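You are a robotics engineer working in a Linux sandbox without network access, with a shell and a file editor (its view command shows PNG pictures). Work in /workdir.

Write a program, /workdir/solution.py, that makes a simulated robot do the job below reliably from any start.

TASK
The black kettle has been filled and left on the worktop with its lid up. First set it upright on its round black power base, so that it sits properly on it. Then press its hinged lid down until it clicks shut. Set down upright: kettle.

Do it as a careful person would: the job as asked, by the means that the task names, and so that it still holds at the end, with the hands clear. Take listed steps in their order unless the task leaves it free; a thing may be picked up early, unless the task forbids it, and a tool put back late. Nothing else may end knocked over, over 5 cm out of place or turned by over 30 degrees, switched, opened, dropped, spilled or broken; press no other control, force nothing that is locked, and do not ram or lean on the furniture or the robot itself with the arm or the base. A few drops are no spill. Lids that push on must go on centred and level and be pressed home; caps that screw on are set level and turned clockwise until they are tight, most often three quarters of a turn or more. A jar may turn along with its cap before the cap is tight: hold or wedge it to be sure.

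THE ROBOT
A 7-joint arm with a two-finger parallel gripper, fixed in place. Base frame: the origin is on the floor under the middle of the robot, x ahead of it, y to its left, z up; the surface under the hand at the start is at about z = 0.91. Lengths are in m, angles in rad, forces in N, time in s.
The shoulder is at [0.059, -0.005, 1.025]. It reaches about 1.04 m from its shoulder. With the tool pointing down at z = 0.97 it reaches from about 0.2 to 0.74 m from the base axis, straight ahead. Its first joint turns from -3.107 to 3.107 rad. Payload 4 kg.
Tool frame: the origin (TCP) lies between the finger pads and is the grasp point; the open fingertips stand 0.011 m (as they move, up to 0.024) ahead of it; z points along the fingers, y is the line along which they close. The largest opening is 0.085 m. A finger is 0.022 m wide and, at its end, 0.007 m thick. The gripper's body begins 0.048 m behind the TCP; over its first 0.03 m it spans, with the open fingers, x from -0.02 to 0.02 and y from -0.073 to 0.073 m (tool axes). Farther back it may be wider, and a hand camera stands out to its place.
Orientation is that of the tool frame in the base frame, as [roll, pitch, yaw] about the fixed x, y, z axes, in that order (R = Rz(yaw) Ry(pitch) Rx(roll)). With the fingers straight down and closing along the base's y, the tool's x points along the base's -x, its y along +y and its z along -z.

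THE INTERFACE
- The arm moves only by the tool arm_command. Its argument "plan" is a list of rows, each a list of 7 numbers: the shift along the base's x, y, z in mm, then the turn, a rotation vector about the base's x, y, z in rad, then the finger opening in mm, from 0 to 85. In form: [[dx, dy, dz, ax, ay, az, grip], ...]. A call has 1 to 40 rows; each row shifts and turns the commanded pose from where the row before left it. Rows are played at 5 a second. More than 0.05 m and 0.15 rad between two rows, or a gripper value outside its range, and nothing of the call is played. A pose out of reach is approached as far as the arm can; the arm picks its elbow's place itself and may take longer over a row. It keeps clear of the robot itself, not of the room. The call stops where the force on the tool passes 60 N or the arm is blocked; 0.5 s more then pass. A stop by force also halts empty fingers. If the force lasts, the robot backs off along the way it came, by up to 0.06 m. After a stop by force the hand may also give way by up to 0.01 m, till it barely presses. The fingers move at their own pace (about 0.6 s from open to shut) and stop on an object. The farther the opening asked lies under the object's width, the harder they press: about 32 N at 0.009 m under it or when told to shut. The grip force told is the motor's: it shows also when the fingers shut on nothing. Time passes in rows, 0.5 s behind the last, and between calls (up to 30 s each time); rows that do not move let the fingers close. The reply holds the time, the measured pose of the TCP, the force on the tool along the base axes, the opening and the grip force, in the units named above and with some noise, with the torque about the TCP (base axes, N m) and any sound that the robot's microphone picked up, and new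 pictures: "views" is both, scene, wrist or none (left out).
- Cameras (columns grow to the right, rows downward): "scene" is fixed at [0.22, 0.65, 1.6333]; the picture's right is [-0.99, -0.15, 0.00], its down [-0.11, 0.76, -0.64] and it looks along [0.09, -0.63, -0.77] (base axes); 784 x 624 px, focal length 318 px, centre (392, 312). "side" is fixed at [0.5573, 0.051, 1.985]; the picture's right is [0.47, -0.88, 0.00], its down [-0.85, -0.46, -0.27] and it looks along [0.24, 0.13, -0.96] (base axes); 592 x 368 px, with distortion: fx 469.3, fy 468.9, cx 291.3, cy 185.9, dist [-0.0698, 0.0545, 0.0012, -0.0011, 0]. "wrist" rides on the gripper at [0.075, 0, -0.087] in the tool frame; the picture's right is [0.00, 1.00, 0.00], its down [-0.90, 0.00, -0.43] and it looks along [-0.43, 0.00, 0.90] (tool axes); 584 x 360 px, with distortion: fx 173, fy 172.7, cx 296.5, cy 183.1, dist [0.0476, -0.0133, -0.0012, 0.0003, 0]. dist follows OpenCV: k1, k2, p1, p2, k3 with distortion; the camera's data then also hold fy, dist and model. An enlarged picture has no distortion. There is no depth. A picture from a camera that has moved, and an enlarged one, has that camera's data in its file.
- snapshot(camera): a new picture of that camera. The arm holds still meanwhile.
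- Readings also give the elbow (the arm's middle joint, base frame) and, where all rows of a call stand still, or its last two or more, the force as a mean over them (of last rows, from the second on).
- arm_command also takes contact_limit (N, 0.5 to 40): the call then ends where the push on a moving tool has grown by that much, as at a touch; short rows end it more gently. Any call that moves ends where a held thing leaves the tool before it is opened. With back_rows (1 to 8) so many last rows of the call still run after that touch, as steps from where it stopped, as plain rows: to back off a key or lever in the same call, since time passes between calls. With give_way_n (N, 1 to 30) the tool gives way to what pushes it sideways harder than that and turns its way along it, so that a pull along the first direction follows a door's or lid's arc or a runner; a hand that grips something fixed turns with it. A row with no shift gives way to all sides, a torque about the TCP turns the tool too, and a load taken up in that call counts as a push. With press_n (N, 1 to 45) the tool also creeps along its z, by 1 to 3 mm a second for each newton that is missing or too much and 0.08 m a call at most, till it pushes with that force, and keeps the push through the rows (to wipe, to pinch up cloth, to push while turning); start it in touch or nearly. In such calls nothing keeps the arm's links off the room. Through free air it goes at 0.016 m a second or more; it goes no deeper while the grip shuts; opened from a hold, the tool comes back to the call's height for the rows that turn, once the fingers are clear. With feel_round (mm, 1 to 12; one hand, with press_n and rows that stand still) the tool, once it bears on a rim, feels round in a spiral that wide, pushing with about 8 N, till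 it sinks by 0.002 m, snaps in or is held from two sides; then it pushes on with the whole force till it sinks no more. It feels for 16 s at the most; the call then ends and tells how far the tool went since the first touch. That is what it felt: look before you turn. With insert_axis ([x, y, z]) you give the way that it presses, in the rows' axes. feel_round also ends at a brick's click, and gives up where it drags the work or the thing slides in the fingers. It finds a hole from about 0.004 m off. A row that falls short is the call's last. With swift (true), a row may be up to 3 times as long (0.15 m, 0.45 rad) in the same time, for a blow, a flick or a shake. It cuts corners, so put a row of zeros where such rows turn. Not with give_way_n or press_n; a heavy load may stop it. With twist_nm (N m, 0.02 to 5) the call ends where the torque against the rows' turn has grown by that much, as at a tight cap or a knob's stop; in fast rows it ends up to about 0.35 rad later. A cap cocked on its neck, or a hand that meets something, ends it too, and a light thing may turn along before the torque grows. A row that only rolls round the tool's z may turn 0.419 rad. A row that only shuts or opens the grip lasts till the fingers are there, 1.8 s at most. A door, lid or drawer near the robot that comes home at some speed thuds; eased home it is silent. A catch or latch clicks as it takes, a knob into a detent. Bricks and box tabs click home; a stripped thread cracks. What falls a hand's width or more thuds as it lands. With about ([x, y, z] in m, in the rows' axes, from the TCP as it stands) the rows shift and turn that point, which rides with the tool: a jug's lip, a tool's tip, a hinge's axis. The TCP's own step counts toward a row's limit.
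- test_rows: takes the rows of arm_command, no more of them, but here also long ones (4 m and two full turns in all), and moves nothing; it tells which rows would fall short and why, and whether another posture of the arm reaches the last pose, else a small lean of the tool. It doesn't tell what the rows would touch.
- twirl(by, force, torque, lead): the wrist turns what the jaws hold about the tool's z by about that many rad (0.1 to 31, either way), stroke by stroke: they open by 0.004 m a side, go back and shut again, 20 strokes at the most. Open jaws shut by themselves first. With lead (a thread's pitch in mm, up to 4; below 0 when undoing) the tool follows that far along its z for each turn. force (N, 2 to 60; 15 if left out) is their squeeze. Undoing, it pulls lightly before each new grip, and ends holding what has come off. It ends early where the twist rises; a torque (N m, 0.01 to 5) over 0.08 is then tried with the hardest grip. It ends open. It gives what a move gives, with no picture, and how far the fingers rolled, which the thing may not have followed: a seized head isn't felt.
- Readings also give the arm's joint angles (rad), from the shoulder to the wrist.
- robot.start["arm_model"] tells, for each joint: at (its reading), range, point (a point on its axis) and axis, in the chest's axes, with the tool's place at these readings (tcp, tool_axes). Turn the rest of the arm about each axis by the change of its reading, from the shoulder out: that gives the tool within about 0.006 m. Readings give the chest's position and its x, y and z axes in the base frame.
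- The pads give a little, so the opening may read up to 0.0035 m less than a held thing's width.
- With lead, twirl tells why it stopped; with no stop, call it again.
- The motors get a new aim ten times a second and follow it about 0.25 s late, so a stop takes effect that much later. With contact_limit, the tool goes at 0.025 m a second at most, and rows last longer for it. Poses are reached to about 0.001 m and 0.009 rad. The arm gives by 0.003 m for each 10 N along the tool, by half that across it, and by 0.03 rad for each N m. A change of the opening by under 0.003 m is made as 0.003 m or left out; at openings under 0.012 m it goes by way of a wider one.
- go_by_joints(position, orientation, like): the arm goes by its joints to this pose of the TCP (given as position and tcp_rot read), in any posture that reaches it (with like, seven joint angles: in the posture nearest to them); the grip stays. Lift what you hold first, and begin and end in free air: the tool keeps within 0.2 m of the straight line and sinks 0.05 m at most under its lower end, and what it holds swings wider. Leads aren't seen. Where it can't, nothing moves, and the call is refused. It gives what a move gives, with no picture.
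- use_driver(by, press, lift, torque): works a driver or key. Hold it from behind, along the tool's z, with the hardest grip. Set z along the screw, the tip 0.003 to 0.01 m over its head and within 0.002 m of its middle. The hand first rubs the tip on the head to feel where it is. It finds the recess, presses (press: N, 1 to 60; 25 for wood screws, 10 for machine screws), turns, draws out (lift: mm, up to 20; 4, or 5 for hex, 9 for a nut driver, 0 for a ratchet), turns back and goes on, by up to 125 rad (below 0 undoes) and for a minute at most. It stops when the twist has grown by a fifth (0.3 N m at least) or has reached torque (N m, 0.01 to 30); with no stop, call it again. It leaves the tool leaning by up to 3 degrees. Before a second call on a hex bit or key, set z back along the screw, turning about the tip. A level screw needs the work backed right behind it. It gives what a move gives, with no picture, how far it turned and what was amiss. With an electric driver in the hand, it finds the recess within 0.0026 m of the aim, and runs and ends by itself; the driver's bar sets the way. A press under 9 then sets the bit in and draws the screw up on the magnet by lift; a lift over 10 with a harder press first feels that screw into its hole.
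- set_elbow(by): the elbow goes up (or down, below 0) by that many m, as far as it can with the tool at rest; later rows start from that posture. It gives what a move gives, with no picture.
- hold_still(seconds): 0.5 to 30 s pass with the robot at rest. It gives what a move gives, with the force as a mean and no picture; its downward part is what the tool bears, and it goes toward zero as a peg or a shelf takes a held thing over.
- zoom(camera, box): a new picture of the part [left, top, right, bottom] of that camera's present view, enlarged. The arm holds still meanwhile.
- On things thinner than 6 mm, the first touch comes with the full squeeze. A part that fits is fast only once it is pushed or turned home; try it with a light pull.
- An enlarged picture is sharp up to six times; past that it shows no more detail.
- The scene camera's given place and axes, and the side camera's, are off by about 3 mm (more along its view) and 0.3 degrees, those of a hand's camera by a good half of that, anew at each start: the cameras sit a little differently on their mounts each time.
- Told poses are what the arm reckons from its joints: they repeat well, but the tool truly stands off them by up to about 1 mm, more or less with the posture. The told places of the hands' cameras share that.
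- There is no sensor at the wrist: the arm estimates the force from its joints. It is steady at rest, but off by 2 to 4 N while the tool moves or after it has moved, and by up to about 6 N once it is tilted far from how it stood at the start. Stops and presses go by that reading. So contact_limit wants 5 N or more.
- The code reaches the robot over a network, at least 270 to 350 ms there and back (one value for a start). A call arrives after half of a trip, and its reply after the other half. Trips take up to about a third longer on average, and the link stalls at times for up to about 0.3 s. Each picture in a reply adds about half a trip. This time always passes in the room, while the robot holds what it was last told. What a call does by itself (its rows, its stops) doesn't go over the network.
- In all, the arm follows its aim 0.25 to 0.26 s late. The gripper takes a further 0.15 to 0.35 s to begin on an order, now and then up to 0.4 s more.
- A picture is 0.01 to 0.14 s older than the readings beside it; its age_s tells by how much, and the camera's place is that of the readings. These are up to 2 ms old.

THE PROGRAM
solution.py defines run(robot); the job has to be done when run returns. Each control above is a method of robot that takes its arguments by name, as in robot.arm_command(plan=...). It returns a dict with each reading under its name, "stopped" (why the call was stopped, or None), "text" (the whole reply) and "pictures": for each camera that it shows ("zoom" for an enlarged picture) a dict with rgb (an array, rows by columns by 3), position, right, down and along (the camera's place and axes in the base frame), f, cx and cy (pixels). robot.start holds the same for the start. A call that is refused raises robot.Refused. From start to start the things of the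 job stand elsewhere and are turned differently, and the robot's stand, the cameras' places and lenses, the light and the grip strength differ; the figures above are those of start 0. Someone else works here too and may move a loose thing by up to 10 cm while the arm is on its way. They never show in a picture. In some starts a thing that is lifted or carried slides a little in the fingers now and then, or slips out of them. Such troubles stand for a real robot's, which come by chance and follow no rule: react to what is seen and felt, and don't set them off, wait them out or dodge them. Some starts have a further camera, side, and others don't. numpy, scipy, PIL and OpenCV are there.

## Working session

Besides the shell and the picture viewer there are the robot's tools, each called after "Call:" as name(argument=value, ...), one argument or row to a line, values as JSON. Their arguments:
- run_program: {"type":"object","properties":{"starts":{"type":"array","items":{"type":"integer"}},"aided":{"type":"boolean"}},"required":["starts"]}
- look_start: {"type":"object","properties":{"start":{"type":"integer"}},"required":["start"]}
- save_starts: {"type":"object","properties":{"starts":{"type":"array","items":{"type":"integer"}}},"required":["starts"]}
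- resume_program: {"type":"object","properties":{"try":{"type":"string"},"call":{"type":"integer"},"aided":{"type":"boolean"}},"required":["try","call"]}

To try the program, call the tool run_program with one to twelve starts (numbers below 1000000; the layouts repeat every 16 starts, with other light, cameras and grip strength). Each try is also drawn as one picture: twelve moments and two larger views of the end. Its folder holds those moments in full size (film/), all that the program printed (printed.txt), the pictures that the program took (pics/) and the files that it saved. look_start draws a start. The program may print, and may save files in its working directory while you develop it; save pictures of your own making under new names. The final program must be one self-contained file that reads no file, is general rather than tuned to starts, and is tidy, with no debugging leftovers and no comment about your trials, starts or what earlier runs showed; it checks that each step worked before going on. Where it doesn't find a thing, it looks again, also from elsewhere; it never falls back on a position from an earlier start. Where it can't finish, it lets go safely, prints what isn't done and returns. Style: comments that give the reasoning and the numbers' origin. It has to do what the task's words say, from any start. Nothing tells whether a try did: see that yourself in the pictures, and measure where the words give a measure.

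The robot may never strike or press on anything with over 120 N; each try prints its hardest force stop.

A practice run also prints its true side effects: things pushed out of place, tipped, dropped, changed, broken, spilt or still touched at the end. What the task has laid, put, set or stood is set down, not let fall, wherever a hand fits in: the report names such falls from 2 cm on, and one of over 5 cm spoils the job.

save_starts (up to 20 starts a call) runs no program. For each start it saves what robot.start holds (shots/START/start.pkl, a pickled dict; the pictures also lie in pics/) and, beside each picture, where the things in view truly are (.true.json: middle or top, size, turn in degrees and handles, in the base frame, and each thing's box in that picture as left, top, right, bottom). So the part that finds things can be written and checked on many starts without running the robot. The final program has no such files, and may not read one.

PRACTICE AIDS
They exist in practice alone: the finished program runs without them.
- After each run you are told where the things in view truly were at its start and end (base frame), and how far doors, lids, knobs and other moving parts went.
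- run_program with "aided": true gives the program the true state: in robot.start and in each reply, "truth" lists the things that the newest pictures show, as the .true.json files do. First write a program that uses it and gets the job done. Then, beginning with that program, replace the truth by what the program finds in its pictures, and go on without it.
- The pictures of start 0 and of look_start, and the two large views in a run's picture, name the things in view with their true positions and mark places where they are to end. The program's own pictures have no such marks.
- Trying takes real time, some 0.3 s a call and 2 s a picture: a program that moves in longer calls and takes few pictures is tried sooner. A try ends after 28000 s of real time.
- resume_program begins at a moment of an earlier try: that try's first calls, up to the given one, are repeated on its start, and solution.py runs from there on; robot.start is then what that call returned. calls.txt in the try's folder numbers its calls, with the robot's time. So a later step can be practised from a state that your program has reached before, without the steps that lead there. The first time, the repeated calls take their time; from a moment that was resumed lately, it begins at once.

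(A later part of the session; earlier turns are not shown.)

Call:
run_program(
  starts=[321,322,323,324,325,326,327,328],
)

```text
start 321: the program ran to its end; ended at 248 s after 120 calls; force stops 0; side effects: none; picture: runs/068_start321/film.png
truly, at the start (base frame, m): kettle middle [0.626, 0.214, 1.008], turned -106.0 degrees; kettle base top [0.791, -0.218, 0.928], turned 138.0 degrees; kettle lid middle [0.62, 0.193, 1.166], turned to 81.9 degrees (shut 0.0, open 82.0); kettle switch middle [0.526, 0.216, 0.932], turned to -0.0 degrees (shut 0.0, open 14.0); hob power key middle [0.296, -0.063, 0.916], slid to -0.0 (shut 0.0, open 0.002); hob minus key middle [0.268, -0.091, 0.916], slid to -0.0 (shut 0.0, open 0.002); dryer water tank middle [0.601, 0.095, 0.762], slid to 0.0 (shut 0.0, open 0.26); hob plus key middle [0.24, -0.12, 0.916], slid to -0.0 (shut 0.0, open 0.002); pan lid middle [0.368, -0.269, 1.021], turned -135.0 degrees; toaster browning dial middle [0.857, 0.084, 0.948], turned to 100.0 degrees (shut 0.0, open 250.0); pan lid middle [0.573, -0.325, 1.031], turned -135.0 degrees; dryer dial middle [0.301, -0.043, 0.762], turned to 0.0 degrees (shut 0.0, open 300.0); saucepan middle [0.351, -0.322, 0.967], turned -107.0 degrees; stew pan middle [0.573, -0.325, 0.964], turned -135.0 degrees
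truly, at the end (base frame, m): kettle middle [0.785, -0.187, 1.024], turned 99.0 degrees; kettle base top [0.791, -0.218, 0.927], turned 138.0 degrees; kettle lid middle [0.789, -0.215, 1.125], turned to -0.0 degrees (shut 0.0, open 82.0); pan lid middle [0.368, -0.269, 1.021], turned -135.0 degrees; pan lid middle [0.573, -0.325, 1.031], turned -135.0 degrees; hob power key middle [0.296, -0.063, 0.916], slid to -0.0 (shut 0.0, open 0.002)
truly, parts that move: kettle lid turns from 0 (shut) to 82 (open) degrees: 81.9 at the start, -0 to 81.9 on the way, -0 at the end; kettle switch turns from 0 (shut) to 14 (open) degrees: -0 at the start, -0 to -0 on the way, 0 at the end; hob power key slides from 0 (shut) to 2 (open) mm: -0 at the start, -0 to -0 on the way, -0 at the end; hob minus key slides from 0 (shut) to 2 (open) mm: -0 at the start, -0 to -0 on the way, -0 at the end; dryer water tank slides from 0 (shut) to 260 (open) mm: 0 at the start, 0 to 0 on the way, 0 at the end; hob plus key slides from 0 (shut) to 2 (open) mm: -0 at the start, -0 to -0 on the way, -0 at the end; toaster browning dial turns from 0 (shut) to 250 (open) degrees: 100 at the start, 100 to 100 on the way, 100 at the end; dryer dial turns from 0 (shut) to 300 (open) degrees: 0 at the start, 0 to 0 on the way, 0 at the end
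Done: the kettle sits on its base, and its lid has clicked shut.

start 322: the program ran to its end; ended at 225 s after 129 calls; force stops 0; side effects: none; picture: runs/068_start322/film.png
truly, at the start (base frame, m): kettle middle [0.625, 0.229, 1.008], turned 119.0 degrees; kettle base top [0.805, -0.117, 0.927], turned 55.0 degrees; kettle lid middle [0.614, 0.248, 1.166], turned to 81.9 degrees (shut 0.0, open 82.0); hob power key middle [0.332, -0.028, 0.916], slid to -0.0 (shut 0.0, open 0.002); hob minus key middle [0.303, -0.056, 0.916], slid to -0.0 (shut 0.0, open 0.002); hob plus key middle [0.275, -0.084, 0.916], slid to -0.0 (shut 0.0, open 0.002); kettle switch middle [0.697, 0.297, 0.932], turned to -0.0 degrees (shut 0.0, open 14.0); pan lid middle [0.403, -0.233, 1.021], turned -135.0 degrees; dryer water tank middle [0.636, 0.131, 0.762], slid to 0.0 (shut 0.0, open 0.26); hob one zone key middle [0.233, -0.127, 0.916], slid to -0.0 (shut 0.0, open 0.002); saucepan middle [0.387, -0.287, 0.967], turned -107.0 degrees; dryer dial middle [0.336, -0.008, 0.762], turned to 0.0 degrees (shut 0.0, open 300.0); kettle cord middle [0.819, -0.138, 1.03]; dryer power button middle [0.288, -0.059, 0.795], slid to -0.0 (shut 0.0, open 0.003); pan lid middle [0.608, -0.29, 1.031], turned -135.0 degrees; hob two zone key middle [0.204, -0.155, 0.916], slid to -0.0 (shut 0.0, open 0.002)
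truly, at the end (base frame, m): kettle middle [0.784, -0.102, 1.024], turned 130.0 degrees; kettle base top [0.805, -0.13, 0.927], turned 66.0 degrees; kettle lid middle [0.802, -0.123, 1.125], turned to -0.0 degrees (shut 0.0, open 82.0); hob power key middle [0.332, -0.028, 0.916], slid to -0.0 (shut 0.0, open 0.002); pan lid middle [0.403, -0.233, 1.021], turned -135.0 degrees; hob minus key middle [0.303, -0.056, 0.916], slid to -0.0 (shut 0.0, open 0.002)
truly, parts that move: kettle lid turns from 0 (shut) to 82 (open) degrees: 81.9 at the start, -0 to 82 on the way, -0 at the end; hob power key slides from 0 (shut) to 2 (open) mm: -0 at the start, -0 to -0 on the way, -0 at the end; hob minus key slides from 0 (shut) to 2 (open) mm: -0 at the start, -0 to -0 on the way, -0 at the end; hob plus key slides from 0 (shut) to 2 (open) mm: -0 at the start, -0 to -0 on the way, -0 at the end; kettle switch turns from 0 (shut) to 14 (open) degrees: -0 at the start, -0 to -0 on the way, 0 at the end; dryer water tank slides from 0 (shut) to 260 (open) mm: 0 at the start, 0 to 0 on the way, 0 at the end; hob one zone key slides from 0 (shut) to 2 (open) mm: -0 at the start, -0 to -0 on the way, -0 at the end; dryer dial turns from 0 (shut) to 300 (open) degrees: 0 at the start, 0 to 0 on the way, 0 at the end
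Done: the kettle sits on its base, and its lid has clicked shut.

start 323: the program ran to its end; ended at 199 s after 102 calls; force stops 0; side effects: none; picture: runs/068_start323/film.png
truly, at the start (base frame, m): kettle middle [0.744, 0.271, 1.008], turned 166.0 degrees; kettle base top [0.805, -0.08, 0.927], turned -67.0 degrees; kettle lid middle [0.723, 0.276, 1.166], turned to 81.9 degrees (shut 0.0, open 82.0); pan lid middle [0.403, -0.233, 1.021], turned -135.0 degrees; pan lid middle [0.608, -0.29, 1.031], turned -135.0 degrees; saucepan middle [0.387, -0.287, 0.967], turned -107.0 degrees; hob power key middle [0.332, -0.028, 0.916], slid to -0.0 (shut 0.0, open 0.002); stew pan middle [0.608, -0.29, 0.964], turned -135.0 degrees; hob minus key middle [0.303, -0.056, 0.916], slid to -0.0 (shut 0.0, open 0.002); hob plus key middle [0.275, -0.084, 0.916], slid to -0.0 (shut 0.0, open 0.002); hob one zone key middle [0.233, -0.127, 0.916], slid to -0.0 (shut 0.0, open 0.002); hob two zone key middle [0.204, -0.155, 0.916], slid to -0.0 (shut 0.0, open 0.002); hob three zone key middle [0.176, -0.183, 0.916], slid to -0.0 (shut 0.0, open 0.002); kettle base middle [0.805, -0.08, 0.921], turned -67.0 degrees; dryer dial middle [0.336, -0.008, 0.762], turned to 0.0 degrees (shut 0.0, open 300.0); hob four zone key middle [0.148, -0.211, 0.916], slid to -0.0 (shut 0.0, open 0.002)
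truly, at the end (base frame, m): kettle middle [0.787, -0.053, 1.024], turned 123.0 degrees; kettle base top [0.805, -0.08, 0.927], turned -67.0 degrees; kettle lid middle [0.801, -0.077, 1.125], turned to -0.0 degrees (shut 0.0, open 82.0); hob power key middle [0.332, -0.028, 0.916], slid to -0.0 (shut 0.0, open 0.002); pan lid middle [0.403, -0.233, 1.021], turned -135.0 degrees; hob minus key middle [0.303, -0.056, 0.916], slid to -0.0 (shut 0.0, open 0.002)
truly, parts that move: kettle lid turns from 0 (shut) to 82 (open) degrees: 81.9 at the start, -0 to 82 on the way, -0 at the end; hob power key slides from 0 (shut) to 2 (open) mm: -0 at the start, -0 to -0 on the way, -0 at the end; hob minus key slides from 0 (shut) to 2 (open) mm: -0 at the start, -0 to -0 on the way, -0 at the end; hob plus key slides from 0 (shut) to 2 (open) mm: -0 at the start, -0 to -0 on the way, -0 at the end; hob one zone key slides from 0 (shut) to 2 (open) mm: -0 at the start, -0 to -0 on the way, -0 at the end; hob two zone key slides from 0 (shut) to 2 (open) mm: -0 at the start, -0 to -0 on the way, -0 at the end; hob three zone key slides from 0 (shut) to 2 (open) mm: -0 at the start, -0 to -0 on the way, -0 at the end; dryer dial turns from 0 (shut) to 300 (open) degrees: 0 at the start, 0 to 0 on the way, 0 at the end
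Done: the kettle sits on its base, and its lid has clicked shut.

start 324: the program ran to its end; ended at 276 s after 130 calls; force stops 0; side effects: none; picture: runs/068_start324/film.png
truly, at the start (base frame, m): kettle middle [0.661, 0.187, 1.008], turned 178.0 degrees; kettle base top [0.882, -0.136, 0.927], turned -22.0 degrees; kettle lid middle [0.639, 0.188, 1.166], turned to 81.9 degrees (shut 0.0, open 82.0); hob power key middle [0.367, -0.063, 0.916], slid to -0.0 (shut 0.0, open 0.002); hob minus key middle [0.339, -0.091, 0.916], slid to -0.0 (shut 0.0, open 0.002); kettle switch middle [0.641, 0.285, 0.932], turned to -0.0 degrees (shut 0.0, open 14.0); hob plus key middle [0.31, -0.12, 0.916], slid to -0.0 (shut 0.0, open 0.002); pan lid middle [0.438, -0.269, 1.021], turned -135.0 degrees; hob one zone key middle [0.268, -0.162, 0.916], slid to -0.0 (shut 0.0, open 0.002); dryer dial middle [0.371, -0.043, 0.762], turned to 0.0 degrees (shut 0.0, open 300.0); saucepan middle [0.422, -0.322, 0.967], turned -107.0 degrees; dryer water tank middle [0.671, 0.095, 0.762], slid to 0.0 (shut 0.0, open 0.26); hob two zone key middle [0.24, -0.19, 0.916], slid to -0.0 (shut 0.0, open 0.002); pan lid middle [0.643, -0.325, 1.031], turned -135.0 degrees
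truly, at the end (base frame, m): kettle middle [0.866, -0.113, 1.024], turned 120.0 degrees; kettle base top [0.882, -0.136, 0.927], turned -22.0 degrees; kettle lid middle [0.879, -0.138, 1.125], turned to -0.0 degrees (shut 0.0, open 82.0)
truly, parts that move: kettle lid turns from 0 (shut) to 82 (open) degrees: 81.9 at the start, -0 to 81.9 on the way, -0 at the end; hob power key slides from 0 (shut) to 2 (open) mm: -0 at the start, -0 to -0 on the way, -0 at the end; hob minus key slides from 0 (shut) to 2 (open) mm: -0 at the start, -0 to -0 on the way, -0 at the end; kettle switch turns from 0 (shut) to 14 (open) degrees: -0 at the start, -0 to -0 on the way, 0 at the end; hob plus key slides from 0 (shut) to 2 (open) mm: -0 at the start, -0 to -0 on the way, -0 at the end; hob one zone key slides from 0 (shut) to 2 (open) mm: -0 at the start, -0 to -0 on the way, -0 at the end; dryer dial turns from 0 (shut) to 300 (open) degrees: 0 at the start, 0 to 0 on the way, 0 at the end; dryer water tank slides from 0 (shut) to 260 (open) mm: 0 at the start, 0 to 0 on the way, 0 at the end
Done: the kettle sits on its base, and its lid has clicked shut.

start 325: the program ran to its end; ended at 211 s after 107 calls; force stops 0; side effects: none; picture: runs/068_start325/film.png
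truly, at the start (base frame, m): kettle middle [0.519, -0.42, 1.008], turned 92.0 degrees; kettle base top [0.489, -0.777, 0.927], turned -165.0 degrees; kettle lid middle [0.518, -0.398, 1.166], turned to 81.9 degrees (shut 0.0, open 82.0)
truly, at the end (base frame, m): kettle middle [0.506, -0.753, 1.024], turned 51.0 degrees; kettle base top [0.489, -0.777, 0.927], turned -165.0 degrees; kettle lid middle [0.488, -0.775, 1.125], turned to -0.0 degrees (shut 0.0, open 82.0)
truly, parts that move: kettle lid turns from 0 (shut) to 82 (open) degrees: 81.9 at the start, -0 to 82 on the way, -0 at the end; hob power key slides from 0 (shut) to 2 (open) mm: -0 at the start, -0 to -0 on the way, -0 at the end; hob minus key slides from 0 (shut) to 2 (open) mm: -0 at the start, -0 to -0 on the way, -0 at the end; hob plus key slides from 0 (shut) to 2 (open) mm: -0 at the start, -0 to -0 on the way, -0 at the end; kettle switch turns from 0 (shut) to 14 (open) degrees: -0 at the start, -0 to -0 on the way, 0 at the end; grease filter flap turns from 0 (shut) to 70 (open) degrees: 0.4 at the start, 0.4 to 0.4 on the way, 0.4 at the end; kettle socket switch turns from 0 (shut) to 16 (open) degrees: 16 at the start, 16 to 16 on the way, 16 at the end; dryer water tank slides from 0 (shut) to 260 (open) mm: 0 at the start, 0 to 0 on the way, 0 at the end
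Done: the kettle sits on its base, and its lid has clicked shut.

start 326: the program ran to its end; ended at 262 s after 126 calls; force stops 0; side effects: none; picture: runs/068_start326/film.png
truly, at the start (base frame, m): kettle middle [0.738, 0.204, 1.008], turned -92.0 degrees; kettle base top [0.9, -0.153, 0.927], turned 21.0 degrees; kettle lid middle [0.737, 0.182, 1.166], turned to 81.9 degrees (shut 0.0, open 82.0); kettle switch middle [0.64, 0.184, 0.932], turned to -0.0 degrees (shut 0.0, open 14.0); hob power key middle [0.367, -0.063, 0.916], slid to -0.0 (shut 0.0, open 0.002); hob minus key middle [0.339, -0.091, 0.916], slid to -0.0 (shut 0.0, open 0.002); hob plus key middle [0.31, -0.12, 0.916], slid to -0.0 (shut 0.0, open 0.002); pan lid middle [0.438, -0.269, 1.021], turned -135.0 degrees; hob one zone key middle [0.268, -0.162, 0.916], slid to -0.0 (shut 0.0, open 0.002); dryer dial middle [0.371, -0.043, 0.762], turned to 0.0 degrees (shut 0.0, open 300.0); saucepan middle [0.422, -0.322, 0.967], turned -107.0 degrees; dryer water tank middle [0.671, 0.095, 0.762], slid to 0.0 (shut 0.0, open 0.26); dryer power button middle [0.323, -0.094, 0.795], slid to -0.0 (shut 0.0, open 0.003); hob two zone key middle [0.24, -0.19, 0.916], slid to -0.0 (shut 0.0, open 0.002); pan lid middle [0.643, -0.325, 1.031], turned -135.0 degrees; dryer start button middle [0.323, -0.094, 0.75], slid to -0.0 (shut 0.0, open 0.003)
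truly, at the end (base frame, m): kettle middle [0.891, -0.129, 1.024], turned 111.0 degrees; kettle base top [0.9, -0.153, 0.927], turned 21.0 degrees; kettle lid middle [0.9, -0.155, 1.125], turned to -0.0 degrees (shut 0.0, open 82.0)
truly, parts that move: kettle lid turns from 0 (shut) to 82 (open) degrees: 81.9 at the start, -0 to 82 on the way, -0 at the end; kettle switch turns from 0 (shut) to 14 (open) degrees: -0 at the start, -0 to -0 on the way, 0 at the end; hob power key slides from 0 (shut) to 2 (open) mm: -0 at the start, -0 to -0 on the way, -0 at the end; hob minus key slides from 0 (shut) to 2 (open) mm: -0 at the start, -0 to -0 on the way, -0 at the end; hob plus key slides from 0 (shut) to 2 (open) mm: -0 at the start, -0 to -0 on the way, -0 at the end; hob one zone key slides from 0 (shut) to 2 (open) mm: -0 at the start, -0 to -0 on the way, -0 at the end; dryer dial turns from 0 (shut) to 300 (open) degrees: 0 at the start, 0 to 0 on the way, 0 at the end; dryer water tank slides from 0 (shut) to 260 (open) mm: 0 at the start, 0 to 0 on the way, 0 at the end
Done: the kettle sits on its base, and its lid has clicked shut.

start 327: the program ran to its end; ended at 243 s after 114 calls; force stops 0; side effects: none; picture: runs/068_start327/film.png
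truly, at the start (base frame, m): kettle middle [0.634, 0.078, 1.008], turned -169.0 degrees; kettle base top [0.893, -0.135, 0.927], turned 144.0 degrees; kettle lid middle [0.613, 0.074, 1.166], turned to 81.9 degrees (shut 0.0, open 82.0); hob power key middle [0.332, -0.028, 0.916], slid to -0.0 (shut 0.0, open 0.002); hob minus key middle [0.303, -0.056, 0.916], slid to -0.0 (shut 0.0, open 0.002); hob plus key middle [0.275, -0.084, 0.916], slid to -0.0 (shut 0.0, open 0.002); pan lid middle [0.403, -0.233, 1.021], turned -135.0 degrees; hob one zone key middle [0.233, -0.127, 0.916], slid to -0.0 (shut 0.0, open 0.002); hob two zone key middle [0.204, -0.155, 0.916], slid to -0.0 (shut 0.0, open 0.002); saucepan middle [0.387, -0.287, 0.967], turned -107.0 degrees; kettle switch middle [0.593, 0.169, 0.932], turned to -0.0 degrees (shut 0.0, open 14.0); hob three zone key middle [0.176, -0.183, 0.916], slid to -0.0 (shut 0.0, open 0.002); hob four zone key middle [0.148, -0.211, 0.916], slid to -0.0 (shut 0.0, open 0.002); pan lid middle [0.608, -0.29, 1.031], turned -135.0 degrees; stew pan middle [0.608, -0.29, 0.964], turned -135.0 degrees
truly, at the end (base frame, m): kettle middle [0.885, -0.106, 1.024], turned 108.0 degrees; kettle base top [0.893, -0.135, 0.927], turned 144.0 degrees; kettle lid middle [0.893, -0.133, 1.125], turned to -0.0 degrees (shut 0.0, open 82.0); toaster browning dial middle [0.892, 0.119, 0.948], turned to 100.0 degrees (shut 0.0, open 250.0)
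truly, parts that move: kettle lid turns from 0 (shut) to 82 (open) degrees: 81.9 at the start, -0 to 82 on the way, -0 at the end; hob power key slides from 0 (shut) to 2 (open) mm: -0 at the start, -0 to -0 on the way, -0 at the end; hob minus key slides from 0 (shut) to 2 (open) mm: -0 at the start, -0 to -0 on the way, -0 at the end; hob plus key slides from 0 (shut) to 2 (open) mm: -0 at the start, -0 to -0 on the way, -0 at the end; hob one zone key slides from 0 (shut) to 2 (open) mm: -0 at the start, -0 to -0 on the way, -0 at the end; hob two zone key slides from 0 (shut) to 2 (open) mm: -0 at the start, -0 to -0 on the way, -0 at the end; kettle switch turns from 0 (shut) to 14 (open) degrees: -0 at the start, -0 to -0 on the way, 0 at the end; hob three zone key slides from 0 (shut) to 2 (open) mm: -0 at the start, -0 to -0 on the way, -0 at the end
Done: the kettle sits on its base, and its lid has clicked shut.

start 328: the program ran to its end; ended at 198 s after 101 calls; force stops 0; side effects: none; picture: runs/068_start328/film.png
truly, at the start (base frame, m): kettle middle [0.785, 0.226, 1.008], turned 105.0 degrees; kettle base top [0.856, -0.115, 0.927], turned -169.0 degrees; kettle lid middle [0.779, 0.246, 1.166], turned to 81.9 degrees (shut 0.0, open 82.0); hob power key middle [0.402, -0.098, 0.916], slid to -0.0 (shut 0.0, open 0.002); hob minus key middle [0.374, -0.127, 0.916], slid to -0.0 (shut 0.0, open 0.002); hob plus key middle [0.346, -0.155, 0.916], slid to -0.0 (shut 0.0, open 0.002); hob one zone key middle [0.303, -0.197, 0.916], slid to -0.0 (shut 0.0, open 0.002); pan lid middle [0.474, -0.304, 1.021], turned -135.0 degrees; dryer dial middle [0.407, -0.079, 0.762], turned to 0.0 degrees (shut 0.0, open 300.0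); dryer power button middle [0.358, -0.129, 0.795], slid to -0.0 (shut 0.0, open 0.003); dryer water tank middle [0.707, 0.06, 0.762], slid to 0.0 (shut 0.0, open 0.26); hob two zone key middle [0.275, -0.226, 0.916], slid to -0.0 (shut 0.0, open 0.002); saucepan middle [0.457, -0.357, 0.967], turned -107.0 degrees
truly, at the end (base frame, m): kettle middle [0.838, -0.084, 1.024], turned 119.0 degrees; kettle base top [0.856, -0.115, 0.927], turned -169.0 degrees; kettle lid middle [0.851, -0.109, 1.125], turned to -0.0 degrees (shut 0.0, open 82.0); hob power key middle [0.402, -0.098, 0.916], slid to -0.0 (shut 0.0, open 0.002)
truly, parts that move: kettle lid turns from 0 (shut) to 82 (open) degrees: 81.9 at the start, -0 to 81.9 on the way, -0 at the end; hob power key slides from 0 (shut) to 2 (open) mm: -0 at the start, -0 to -0 on the way, -0 at the end; hob minus key slides from 0 (shut) to 2 (open) mm: -0 at the start, -0 to -0 on the way, -0 at the end; hob plus key slides from 0 (shut) to 2 (open) mm: -0 at the start, -0 to -0 on the way, -0 at the end; hob one zone key slides from 0 (shut) to 2 (open) mm: -0 at the start, -0 to -0 on the way, -0 at the end; dryer dial turns from 0 (shut) to 300 (open) degrees: 0 at the start, 0 to 0 on the way, 0 at the end; dryer power button slides from 0 (shut) to 3 (open) mm: -0 at the start, -0 to -0 on the way, -0 at the end; dryer water tank slides from 0 (shut) to 260 (open) mm: 0 at the start, 0 to 0 on the way, 0 at the end
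Done: the kettle sits on its base, and its lid has clicked shut.
```

Call:
run_program(
  starts=[329,330,331,332,333,334,335,336],
)

```text
start 329: the program ran to its end; ended at 325 s after 141 calls; force stops 0; side effects: none; picture: runs/069_start329/film.png
truly, at the start (base frame, m): kettle middle [0.615, 0.059, 1.008], turned -59.0 degrees; kettle base top [0.845, -0.165, 0.927], turned -50.0 degrees; kettle lid middle [0.627, 0.04, 1.166], turned to 81.9 degrees (shut 0.0, open 82.0); hob power key middle [0.332, -0.098, 0.916], slid to -0.0 (shut 0.0, open 0.002); hob minus key middle [0.303, -0.127, 0.916], slid to -0.0 (shut 0.0, open 0.002); kettle switch middle [0.545, -0.012, 0.932], turned to -0.0 degrees (shut 0.0, open 14.0); hob plus key middle [0.275, -0.155, 0.916], slid to -0.0 (shut 0.0, open 0.002); hob one zone key middle [0.233, -0.197, 0.916], slid to -0.0 (shut 0.0, open 0.002); pan lid middle [0.403, -0.304, 1.021], turned -135.0 degrees; hob two zone key middle [0.204, -0.226, 0.916], slid to -0.0 (shut 0.0, open 0.002); saucepan middle [0.387, -0.357, 0.967], turned -107.0 degrees; hob three zone key middle [0.176, -0.254, 0.916], slid to -0.0 (shut 0.0, open 0.002); pan lid middle [0.608, -0.361, 1.031], turned -135.0 degrees
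truly, at the end (base frame, m): kettle middle [0.849, -0.134, 1.024], turned 83.0 degrees; kettle base top [0.845, -0.165, 0.927], turned -50.0 degrees; kettle lid middle [0.845, -0.162, 1.125], turned to -0.0 degrees (shut 0.0, open 82.0)
truly, parts that move: kettle lid turns from 0 (shut) to 82 (open) degrees: 81.9 at the start, -0 to 81.9 on the way, -0 at the end; hob power key slides from 0 (shut) to 2 (open) mm: -0 at the start, -0 to -0 on the way, -0 at the end; hob minus key slides from 0 (shut) to 2 (open) mm: -0 at the start, -0 to -0 on the way, -0 at the end; kettle switch turns from 0 (shut) to 14 (open) degrees: -0 at the start, -0 to -0 on the way, 0 at the end; hob plus key slides from 0 (shut) to 2 (open) mm: -0 at the start, -0 to -0 on the way, -0 at the end; hob one zone key slides from 0 (shut) to 2 (open) mm: -0 at the start, -0 to -0 on the way, -0 at the end; hob two zone key slides from 0 (shut) to 2 (open) mm: -0 at the start, -0 to -0 on the way, -0 at the end; hob three zone key slides from 0 (shut) to 2 (open) mm: -0 at the start, -0 to -0 on the way, -0 at the end
Done: the kettle sits on its base, and its lid has clicked shut.

start 330: the program ran to its end; ended at 257 s after 118 calls; force stops 0; side effects: none; picture: runs/069_start330/film.png
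truly, at the start (base frame, m): kettle middle [0.668, 0.201, 1.008], turned -71.0 degrees; kettle base top [0.756, -0.107, 0.927], turned -52.0 degrees; kettle lid middle [0.675, 0.18, 1.166], turned to 81.9 degrees (shut 0.0, open 82.0); kettle switch middle [0.584, 0.147, 0.932], turned to -0.0 degrees (shut 0.0, open 14.0); hob power key middle [0.332, -0.098, 0.916], slid to -0.0 (shut 0.0, open 0.002); hob minus key middle [0.303, -0.127, 0.916], slid to -0.0 (shut 0.0, open 0.002); hob plus key middle [0.275, -0.155, 0.916], slid to -0.0 (shut 0.0, open 0.002); kettle base middle [0.756, -0.107, 0.921], turned -52.0 degrees; dryer water tank middle [0.636, 0.06, 0.762], slid to 0.0 (shut 0.0, open 0.26); pan lid middle [0.403, -0.304, 1.021], turned -135.0 degrees; dryer dial middle [0.336, -0.079, 0.762], turned to 0.0 degrees (shut 0.0, open 300.0); hob one zone key middle [0.233, -0.197, 0.916], slid to -0.0 (shut 0.0, open 0.002); toaster browning dial middle [0.892, 0.048, 0.948], turned to 100.0 degrees (shut 0.0, open 250.0)
truly, at the end (base frame, m): kettle middle [0.745, -0.078, 1.024], turned 113.0 degrees; kettle base top [0.756, -0.107, 0.927], turned -52.0 degrees; kettle lid middle [0.756, -0.104, 1.125], turned to -0.0 degrees (shut 0.0, open 82.0); hob power key middle [0.332, -0.098, 0.916], slid to -0.0 (shut 0.0, open 0.002); hob minus key middle [0.303, -0.127, 0.916], slid to -0.0 (shut 0.0, open 0.002)
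truly, parts that move: kettle lid turns from 0 (shut) to 82 (open) degrees: 81.9 at the start, -0 to 82 on the way, -0 at the end; kettle switch turns from 0 (shut) to 14 (open) degrees: -0 at the start, -0 to -0 on the way, 0 at the end; hob power key slides from 0 (shut) to 2 (open) mm: -0 at the start, -0 to -0 on the way, -0 at the end; hob minus key slides from 0 (shut) to 2 (open) mm: -0 at the start, -0 to -0 on the way, -0 at the end; hob plus key slides from 0 (shut) to 2 (open) mm: -0 at the start, -0 to -0 on the way, -0 at the end; dryer water tank slides from 0 (shut) to 260 (open) mm: 0 at the start, 0 to 0 on the way, 0 at the end; dryer dial turns from 0 (shut) to 300 (open) degrees: 0 at the start, 0 to 0 on the way, 0 at the end; hob one zone key slides from 0 (shut) to 2 (open) mm: -0 at the start, -0 to -0 on the way, -0 at the end
Done: the kettle sits on its base, and its lid has clicked shut.

start 331: the program ran to its end; ended at 206 s after 102 calls; force stops 0; side effects: none; picture: runs/069_start331/film.png
truly, at the start (base frame, m): kettle middle [0.672, 0.208, 1.008], turned -167.0 degrees; kettle base top [0.824, -0.093, 0.927], turned -1.0 degrees; kettle lid middle [0.651, 0.202, 1.166], turned to 81.9 degrees (shut 0.0, open 82.0); hob power key middle [0.367, -0.063, 0.916], slid to -0.0 (shut 0.0, open 0.002); hob minus key middle [0.339, -0.091, 0.916], slid to -0.0 (shut 0.0, open 0.002); kettle switch middle [0.627, 0.296, 0.932], turned to -0.0 degrees (shut 0.0, open 14.0); hob plus key middle [0.31, -0.12, 0.916], slid to -0.0 (shut 0.0, open 0.002); pan lid middle [0.438, -0.269, 1.021], turned -135.0 degrees; dryer dial middle [0.371, -0.043, 0.762], turned to 0.0 degrees (shut 0.0, open 300.0);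 dryer water tank middle [0.671, 0.095, 0.762], slid to 0.0 (shut 0.0, open 0.26); saucepan middle [0.422, -0.322, 0.967], turned -107.0 degrees; kettle base middle [0.824, -0.093, 0.921], turned -1.0 degrees
truly, at the end (base frame, m): kettle middle [0.807, -0.07, 1.024], turned 119.0 degrees; kettle base top [0.824, -0.093, 0.927], turned -2.0 degrees; kettle lid middle [0.82, -0.095, 1.125], turned to -0.0 degrees (shut 0.0, open 82.0)
truly, parts that move: kettle lid turns from 0 (shut) to 82 (open) degrees: 81.9 at the start, -0 to 81.9 on the way, -0 at the end; hob power key slides from 0 (shut) to 2 (open) mm: -0 at the start, -0 to -0 on the way, -0 at the end; hob minus key slides from 0 (shut) to 2 (open) mm: -0 at the start, -0 to -0 on the way, -0 at the end; kettle switch turns from 0 (shut) to 14 (open) degrees: -0 at the start, -0 to -0 on the way, 0 at the end; hob plus key slides from 0 (shut) to 2 (open) mm: -0 at the start, -0 to -0 on the way, -0 at the end; dryer dial turns from 0 (shut) to 300 (open) degrees: 0 at the start, 0 to 0 on the way, 0 at the end; dryer water tank slides from 0 (shut) to 260 (open) mm: 0 at the start, 0 to 0 on the way, 0 at the end; toaster browning dial turns from 0 (shut) to 250 (open) degrees: 100 at the start, 100 to 100 on the way, 100 at the end
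Done: the kettle sits on its base, and its lid has clicked shut.

start 332: the program ran to its end; ended at 263 s after 115 calls; force stops 0; side effects: none; picture: runs/069_start332/film.png
truly, at the start (base frame, m): kettle middle [0.636, 0.203, 1.008], turned -51.0 degrees; kettle base top [0.769, -0.042, 0.927], turned -97.0 degrees; kettle lid middle [0.65, 0.187, 1.166], turned to 81.9 degrees (shut 0.0, open 82.0); pan lid middle [0.403, -0.233, 1.021], turned -135.0 degrees; pan lid middle [0.608, -0.29, 1.031], turned -135.0 degrees; saucepan middle [0.387, -0.287, 0.967], turned -107.0 degrees; stew pan middle [0.608, -0.29, 0.964], turned -135.0 degrees; hob power key middle [0.332, -0.028, 0.916], slid to -0.0 (shut 0.0, open 0.002); hob minus key middle [0.303, -0.056, 0.916], slid to -0.0 (shut 0.0, open 0.002); hob plus key middle [0.275, -0.084, 0.916], slid to -0.0 (shut 0.0, open 0.002); kettle switch middle [0.576, 0.124, 0.932], turned to -0.0 degrees (shut 0.0, open 14.0); hob one zone key middle [0.233, -0.127, 0.916], slid to -0.0 (shut 0.0, open 0.002); hob two zone key middle [0.204, -0.155, 0.916], slid to -0.0 (shut 0.0, open 0.002); kettle base middle [0.769, -0.042, 0.921], turned -97.0 degrees; hob three zone key middle [0.176, -0.183, 0.916], slid to -0.0 (shut 0.0, open 0.002); hob four zone key middle [0.148, -0.211, 0.916], slid to -0.0 (shut 0.0, open 0.002)
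truly, at the end (base frame, m): kettle middle [0.756, -0.015, 1.024], turned 112.0 degrees; kettle base top [0.769, -0.042, 0.927], turned -97.0 degrees; kettle lid middle [0.766, -0.042, 1.125], turned to -0.0 degrees (shut 0.0, open 82.0); hob power key middle [0.332, -0.028, 0.916], slid to -0.0 (shut 0.0, open 0.002); hob minus key middle [0.303, -0.056, 0.916], slid to -0.0 (shut 0.0, open 0.002); pan lid middle [0.403, -0.233, 1.021], turned -135.0 degrees
truly, parts that move: kettle lid turns from 0 (shut) to 82 (open) degrees: 81.9 at the start, -0 to 81.9 on the way, -0 at the end; hob power key slides from 0 (shut) to 2 (open) mm: -0 at the start, -0 to -0 on the way, -0 at the end; hob minus key slides from 0 (shut) to 2 (open) mm: -0 at the start, -0 to -0 on the way, -0 at the end; hob plus key slides from 0 (shut) to 2 (open) mm: -0 at the start, -0 to -0 on the way, -0 at the end; kettle switch turns from 0 (shut) to 14 (open) degrees: -0 at the start, -0 to -0 on the way, 0 at the end; hob one zone key slides from 0 (shut) to 2 (open) mm: -0 at the start, -0 to -0 on the way, -0 at the end; hob two zone key slides from 0 (shut) to 2 (open) mm: -0 at the start, -0 to -0 on the way, -0 at the end; hob three zone key slides from 0 (shut) to 2 (open) mm: -0 at the start, -0 to -0 on the way, -0 at the end
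Done: the kettle sits on its base, and its lid has clicked shut.

start 333: the program ran to its end; ended at 263 s after 142 calls; force stops 0; side effects: kettle base cord was pushed out of place; picture: runs/069_start333/film.png
truly, at the start (base frame, m): kettle middle [0.68, 0.1, 1.008], turned 157.0 degrees; kettle base top [0.887, -0.221, 0.927], turned 52.0 degrees; kettle lid middle [0.659, 0.108, 1.166], turned to 81.9 degrees (shut 0.0, open 82.0); hob power key middle [0.367, -0.063, 0.916], slid to -0.0 (shut 0.0, open 0.002); hob minus key middle [0.339, -0.091, 0.916], slid to -0.0 (shut 0.0, open 0.002); hob plus key middle [0.31, -0.12, 0.916], slid to -0.0 (shut 0.0, open 0.002); hob one zone key middle [0.268, -0.162, 0.916], slid to -0.0 (shut 0.0, open 0.002); pan lid middle [0.438, -0.269, 1.021], turned -135.0 degrees; hob two zone key middle [0.24, -0.19, 0.916], slid to -0.0 (shut 0.0, open 0.002); hob three zone key middle [0.211, -0.218, 0.916], slid to -0.0 (shut 0.0, open 0.002); saucepan middle [0.422, -0.322, 0.967], turned -107.0 degrees; hob four zone key middle [0.183, -0.247, 0.916], slid to -0.0 (shut 0.0, open 0.002); kettle switch middle [0.695, 0.198, 0.932], turned to -0.0 degrees (shut 0.0, open 14.0); pan lid middle [0.643, -0.325, 1.031], turned -135.0 degrees
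truly, at the end (base frame, m): kettle middle [0.904, -0.199, 1.024], turned 102.0 degrees; kettle lid middle [0.909, -0.227, 1.125], turned to -0.0 degrees (shut 0.0, open 82.0); pan lid middle [0.643, -0.325, 1.031], turned -135.0 degrees; pan lid middle [0.438, -0.269, 1.021], turned -135.0 degrees
truly, parts that move: kettle lid turns from 0 (shut) to 82 (open) degrees: 81.9 at the start, -0 to 82 on the way, -0 at the end; hob power key slides from 0 (shut) to 2 (open) mm: -0 at the start, -0 to -0 on the way, -0 at the end; hob minus key slides from 0 (shut) to 2 (open) mm: -0 at the start, -0 to -0 on the way, -0 at the end; hob plus key slides from 0 (shut) to 2 (open) mm: -0 at the start, -0 to -0 on the way, -0 at the end; hob one zone key slides from 0 (shut) to 2 (open) mm: -0 at the start, -0 to -0 on the way, -0 at the end; hob two zone key slides from 0 (shut) to 2 (open) mm: -0 at the start, -0 to -0 on the way, -0 at the end; hob three zone key slides from 0 (shut) to 2 (open) mm: -0 at the start, -0 to -0 on the way, -0 at the end; hob four zone key slides from 0 (shut) to 2 (open) mm: -0 at the start, -0 to -0 on the way, -0 at the end
Done: the kettle sits on its base, and its lid has clicked shut.

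start 334: the program ran to its end; ended at 228 s after 118 calls; force stops 0; side effects: none; picture: runs/069_start334/film.png
truly, at the start (base frame, m): kettle middle [0.71, 0.178, 1.008], turned 108.0 degrees; kettle base top [0.823, -0.149, 0.927], turned 58.0 degrees; kettle lid middle [0.703, 0.199, 1.166], turned to 81.9 degrees (shut 0.0, open 82.0); hob power key middle [0.332, -0.098, 0.916], slid to -0.0 (shut 0.0, open 0.002); hob minus key middle [0.303, -0.127, 0.916], slid to -0.0 (shut 0.0, open 0.002); hob plus key middle [0.275, -0.155, 0.916], slid to -0.0 (shut 0.0, open 0.002); dryer water tank middle [0.636, 0.06, 0.762], slid to 0.0 (shut 0.0, open 0.26); pan lid middle [0.403, -0.304, 1.021], turned -135.0 degrees; kettle switch middle [0.794, 0.231, 0.932], turned to -0.0 degrees (shut 0.0, open 14.0); dryer dial middle [0.336, -0.079, 0.762], turned to 0.0 degrees (shut 0.0, open 300.0); kettle cord middle [0.827, -0.192, 1.03]; dryer power button middle [0.288, -0.129, 0.795], slid to -0.0 (shut 0.0, open 0.003); saucepan middle [0.387, -0.357, 0.967], turned -107.0 degrees; toaster browning dial middle [0.892, 0.048, 0.948], turned to 100.0 degrees (shut 0.0, open 250.0); kettle base middle [0.823, -0.149, 0.921], turned 58.0 degrees; pan lid middle [0.608, -0.361, 1.031], turned -135.0 degrees
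truly, at the end (base frame, m): kettle middle [0.808, -0.126, 1.024], turned 126.0 degrees; kettle base top [0.822, -0.151, 0.927], turned 60.0 degrees; kettle lid middle [0.824, -0.148, 1.125], turned to -0.0 degrees (shut 0.0, open 82.0); hob power key middle [0.332, -0.098, 0.916], slid to -0.0 (shut 0.0, open 0.002)
truly, parts that move: kettle lid turns from 0 (shut) to 82 (open) degrees: 81.9 at the start, -0 to 81.9 on the way, -0 at the end; hob power key slides from 0 (shut) to 2 (open) mm: -0 at the start, -0 to -0 on the way, -0 at the end; hob minus key slides from 0 (shut) to 2 (open) mm: -0 at the start, -0 to -0 on the way, -0 at the end; hob plus key slides from 0 (shut) to 2 (open) mm: -0 at the start, -0 to -0 on the way, -0 at the end; dryer water tank slides from 0 (shut) to 260 (open) mm: 0 at the start, 0 to 0 on the way, 0 at the end; kettle switch turns from 0 (shut) to 14 (open) degrees: -0 at the start, -0 to -0 on the way, 0 at the end; dryer dial turns from 0 (shut) to 300 (open) degrees: 0 at the start, 0 to 0 on the way, 0 at the end; dryer power button slides from 0 (shut) to 3 (open) mm: -0 at the start, -0 to -0 on the way, -0 at the end
Done: the kettle sits on its base, and its lid has clicked shut.

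start 335: the program ran to its end; ended at 247 s after 114 calls; force stops 0; side effects: none; picture: runs/069_start335/film.png
truly, at the start (base frame, m): kettle middle [0.704, 0.152, 1.008], turned 31.0 degrees; kettle base top [0.814, -0.121, 0.927], turned -173.0 degrees; kettle lid middle [0.723, 0.164, 1.166], turned to 81.9 degrees (shut 0.0, open 82.0); hob power key middle [0.332, -0.028, 0.916], slid to -0.0 (shut 0.0, open 0.002); hob minus key middle [0.303, -0.056, 0.916], slid to -0.0 (shut 0.0, open 0.002); hob plus key middle [0.275, -0.084, 0.916], slid to -0.0 (shut 0.0, open 0.002); pan lid middle [0.403, -0.233, 1.021], turned -135.0 degrees; hob one zone key middle [0.233, -0.127, 0.916], slid to -0.0 (shut 0.0, open 0.002); hob two zone key middle [0.204, -0.155, 0.916], slid to -0.0 (shut 0.0, open 0.002); saucepan middle [0.387, -0.287, 0.967], turned -107.0 degrees; hob three zone key middle [0.176, -0.183, 0.916], slid to -0.0 (shut 0.0, open 0.002); dryer dial middle [0.336, -0.008, 0.762], turned to 0.0 degrees (shut 0.0, open 300.0); dryer start button middle [0.288, -0.059, 0.75], slid to -0.0 (shut 0.0, open 0.003); pan lid middle [0.608, -0.29, 1.031], turned -135.0 degrees; stew pan middle [0.608, -0.29, 0.964], turned -135.0 degrees
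truly, at the end (base frame, m): kettle middle [0.803, -0.093, 1.024], turned 106.0 degrees; kettle base top [0.814, -0.121, 0.927], turned -173.0 degrees; kettle lid middle [0.81, -0.12, 1.125], turned to -0.0 degrees (shut 0.0, open 82.0); hob power key middle [0.332, -0.028, 0.916], slid to -0.0 (shut 0.0, open 0.002); pan lid middle [0.403, -0.233, 1.021], turned -135.0 degrees; hob minus key middle [0.303, -0.056, 0.916], slid to -0.0 (shut 0.0, open 0.002)
truly, parts that move: kettle lid turns from 0 (shut) to 82 (open) degrees: 81.9 at the start, -0 to 82 on the way, -0 at the end; hob power key slides from 0 (shut) to 2 (open) mm: -0 at the start, -0 to -0 on the way, -0 at the end; hob minus key slides from 0 (shut) to 2 (open) mm: -0 at the start, -0 to -0 on the way, -0 at the end; hob plus key slides from 0 (shut) to 2 (open) mm: -0 at the start, -0 to -0 on the way, -0 at the end; hob one zone key slides from 0 (shut) to 2 (open) mm: -0 at the start, -0 to -0 on the way, -0 at the end; hob two zone key slides from 0 (shut) to 2 (open) mm: -0 at the start, -0 to -0 on the way, -0 at the end; hob three zone key slides from 0 (shut) to 2 (open) mm: -0 at the start, -0 to -0 on the way, -0 at the end; dryer dial turns from 0 (shut) to 300 (open) degrees: 0 at the start, 0 to 0 on the way, 0 at the end
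Done: the kettle sits on its base, and its lid has clicked shut.

start 336: the program ran to its end; ended at 204 s after 99 calls; force stops 0; side effects: none; picture: runs/069_start336/film.png
truly, at the start (base frame, m): kettle middle [0.781, 0.251, 1.008], turned 135.0 degrees; kettle base top [0.841, -0.134, 0.927], turned 0.0 degrees; kettle lid middle [0.765, 0.266, 1.166], turned to 81.9 degrees (shut 0.0, open 82.0); hob power key middle [0.367, -0.063, 0.916], slid to -0.0 (shut 0.0, open 0.002); hob minus key middle [0.339, -0.091, 0.916], slid to -0.0 (shut 0.0, open 0.002); hob plus key middle [0.31, -0.12, 0.916], slid to -0.0 (shut 0.0, open 0.002); pan lid middle [0.438, -0.269, 1.021], turned -135.0 degrees; hob one zone key middle [0.268, -0.162, 0.916], slid to -0.0 (shut 0.0, open 0.002); dryer dial middle [0.371, -0.043, 0.762], turned to 0.0 degrees (shut 0.0, open 300.0); dryer water tank middle [0.671, 0.095, 0.762], slid to 0.0 (shut 0.0, open 0.26); saucepan middle [0.422, -0.322, 0.967], turned -107.0 degrees; hob two zone key middle [0.24, -0.19, 0.916], slid to -0.0 (shut 0.0, open 0.002)
truly, at the end (base frame, m): kettle middle [0.831, -0.104, 1.029], turned 104.0 degrees; kettle base top [0.843, -0.135, 0.927], turned -2.0 degrees; kettle lid middle [0.83, -0.13, 1.13], turned to -0.0 degrees (shut 0.0, open 82.0); hob power key middle [0.367, -0.063, 0.916], slid to -0.0 (shut 0.0, open 0.002)
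truly, parts that move: kettle lid turns from 0 (shut) to 82 (open) degrees: 81.9 at the start, -0 to 81.9 on the way, -0 at the end; hob power key slides from 0 (shut) to 2 (open) mm: -0 at the start, -0 to -0 on the way, -0 at the end; hob minus key slides from 0 (shut) to 2 (open) mm: -0 at the start, -0 to -0 on the way, -0 at the end; hob plus key slides from 0 (shut) to 2 (open) mm: -0 at the start, -0 to -0 on the way, -0 at the end; hob one zone key slides from 0 (shut) to 2 (open) mm: -0 at the start, -0 to -0 on the way, -0 at the end; dryer dial turns from 0 (shut) to 300 (open) degrees: 0 at the start, 0 to 0 on the way, 0 at the end; dryer water tank slides from 0 (shut) to 260 (open) mm: 0 at the start, 0 to 0 on the way, 0 at the end; hob two zone key slides from 0 (shut) to 2 (open) mm: -0 at the start, -0 to -0 on the way, -0 at the end
Not quite done: the kettle is in the middle of its base and its lid has clicked shut, but it leans by 4 degrees; the cord could not be cleared off the seat.
```

View /workdir/runs/069_start333/film.png

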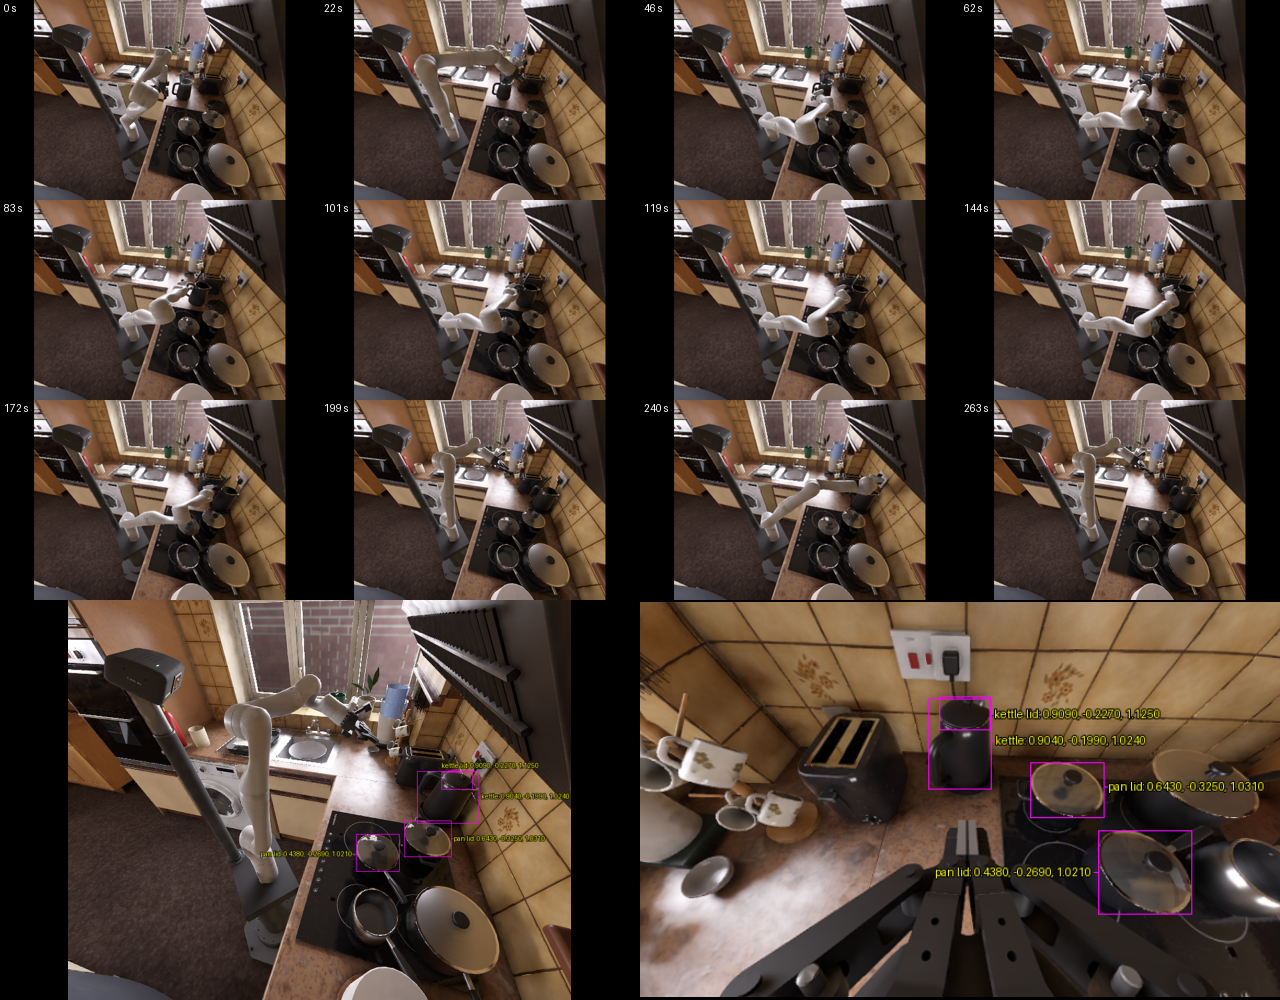

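```bash
cd /workdir; ls runs/069_start333 runs/069_start333/film; ls runs/069_start333/pics | wc -l; ls runs/069_start333/pics | head -40; ls dev; grep -l "cord was pushed" -r runs --include=*.txt | head
```

```text
runs/069_start333:
calls.txt
film
film.png
pics
printed.txt
solution.py

runs/069_start333/film:
00_0s.png
01_22s.png
02_46s.png
03_62s.png
04_83s.png
05_101s.png
06_119s.png
07_144s.png
08_172s.png
09_199s.png
10_240s.png
11_263s.png
146
000_scene.json
000_scene.png
000_side.json
000_side.png
000_wrist.json
000_wrist.png
004_wrist.json
004_wrist.png
005_scene.json
005_scene.png
007_zoom.json
007_zoom.png
008_zoom.json
008_zoom.png
011_wrist.json
011_wrist.png
012_scene.json
012_scene.png
013_zoom.json
013_zoom.png
014_zoom.json
014_zoom.png
021_zoom.json
021_zoom.png
022_zoom.json
022_zoom.png
029_wrist.json
029_wrist.png
030_zoom.json
030_zoom.png
032_wrist.json
032_wrist.png
033_zoom.json
033_zoom.png
038_wrist.json
038_wrist.png
039_zoom.json
039_zoom.png
041_wrist.json
041_wrist.png
b1.py
b2.py
b3.py
basemove.py
brief.py
build.sh
clr.py
cm.py
cm2.py
cm3.py
cm4.py
cordtop.py
e1.py
e2.py
e3.py
e4.py
e5.py
e6.py
e7.py
e8.py
elb.py
final.sh
grips.py
h.py
hook.py
kin.py
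lg.py
lib.py
lid.py
mos.py
ms.py
off.py
p1.py
q1.py
r1.py
regress.py
replan.py
rimfit.py
rimfit2.py
room.py
rp.py
s1.py
s2.py
s3.py
s4.py
s5.py
s6.py
s7.py
sag.py
shape0.py
shifted.py
show.sh
sim.py
sub.py
sweep.sh
t1.py
t10.py
t11.py
t12.py
t2.py
t3.py
t4.py
t5.py
t6.py
t7.py
t8.py
t9.py
tri.py
tri2.py
u1.py
u2.py
u3.py
u4.py
u5.py
u6.py
v13.py
vg.py
w1.py
w2.py
w3.py
w4.py
w5.py
x1.py
x2.py
x3.py
x4.py
x_cord.py
x_moved.py
x_nolid.py
x_peek.py
x_pinch.py
x_press.py
x_trouble.py
x_twist.py
x_wrist.py
```

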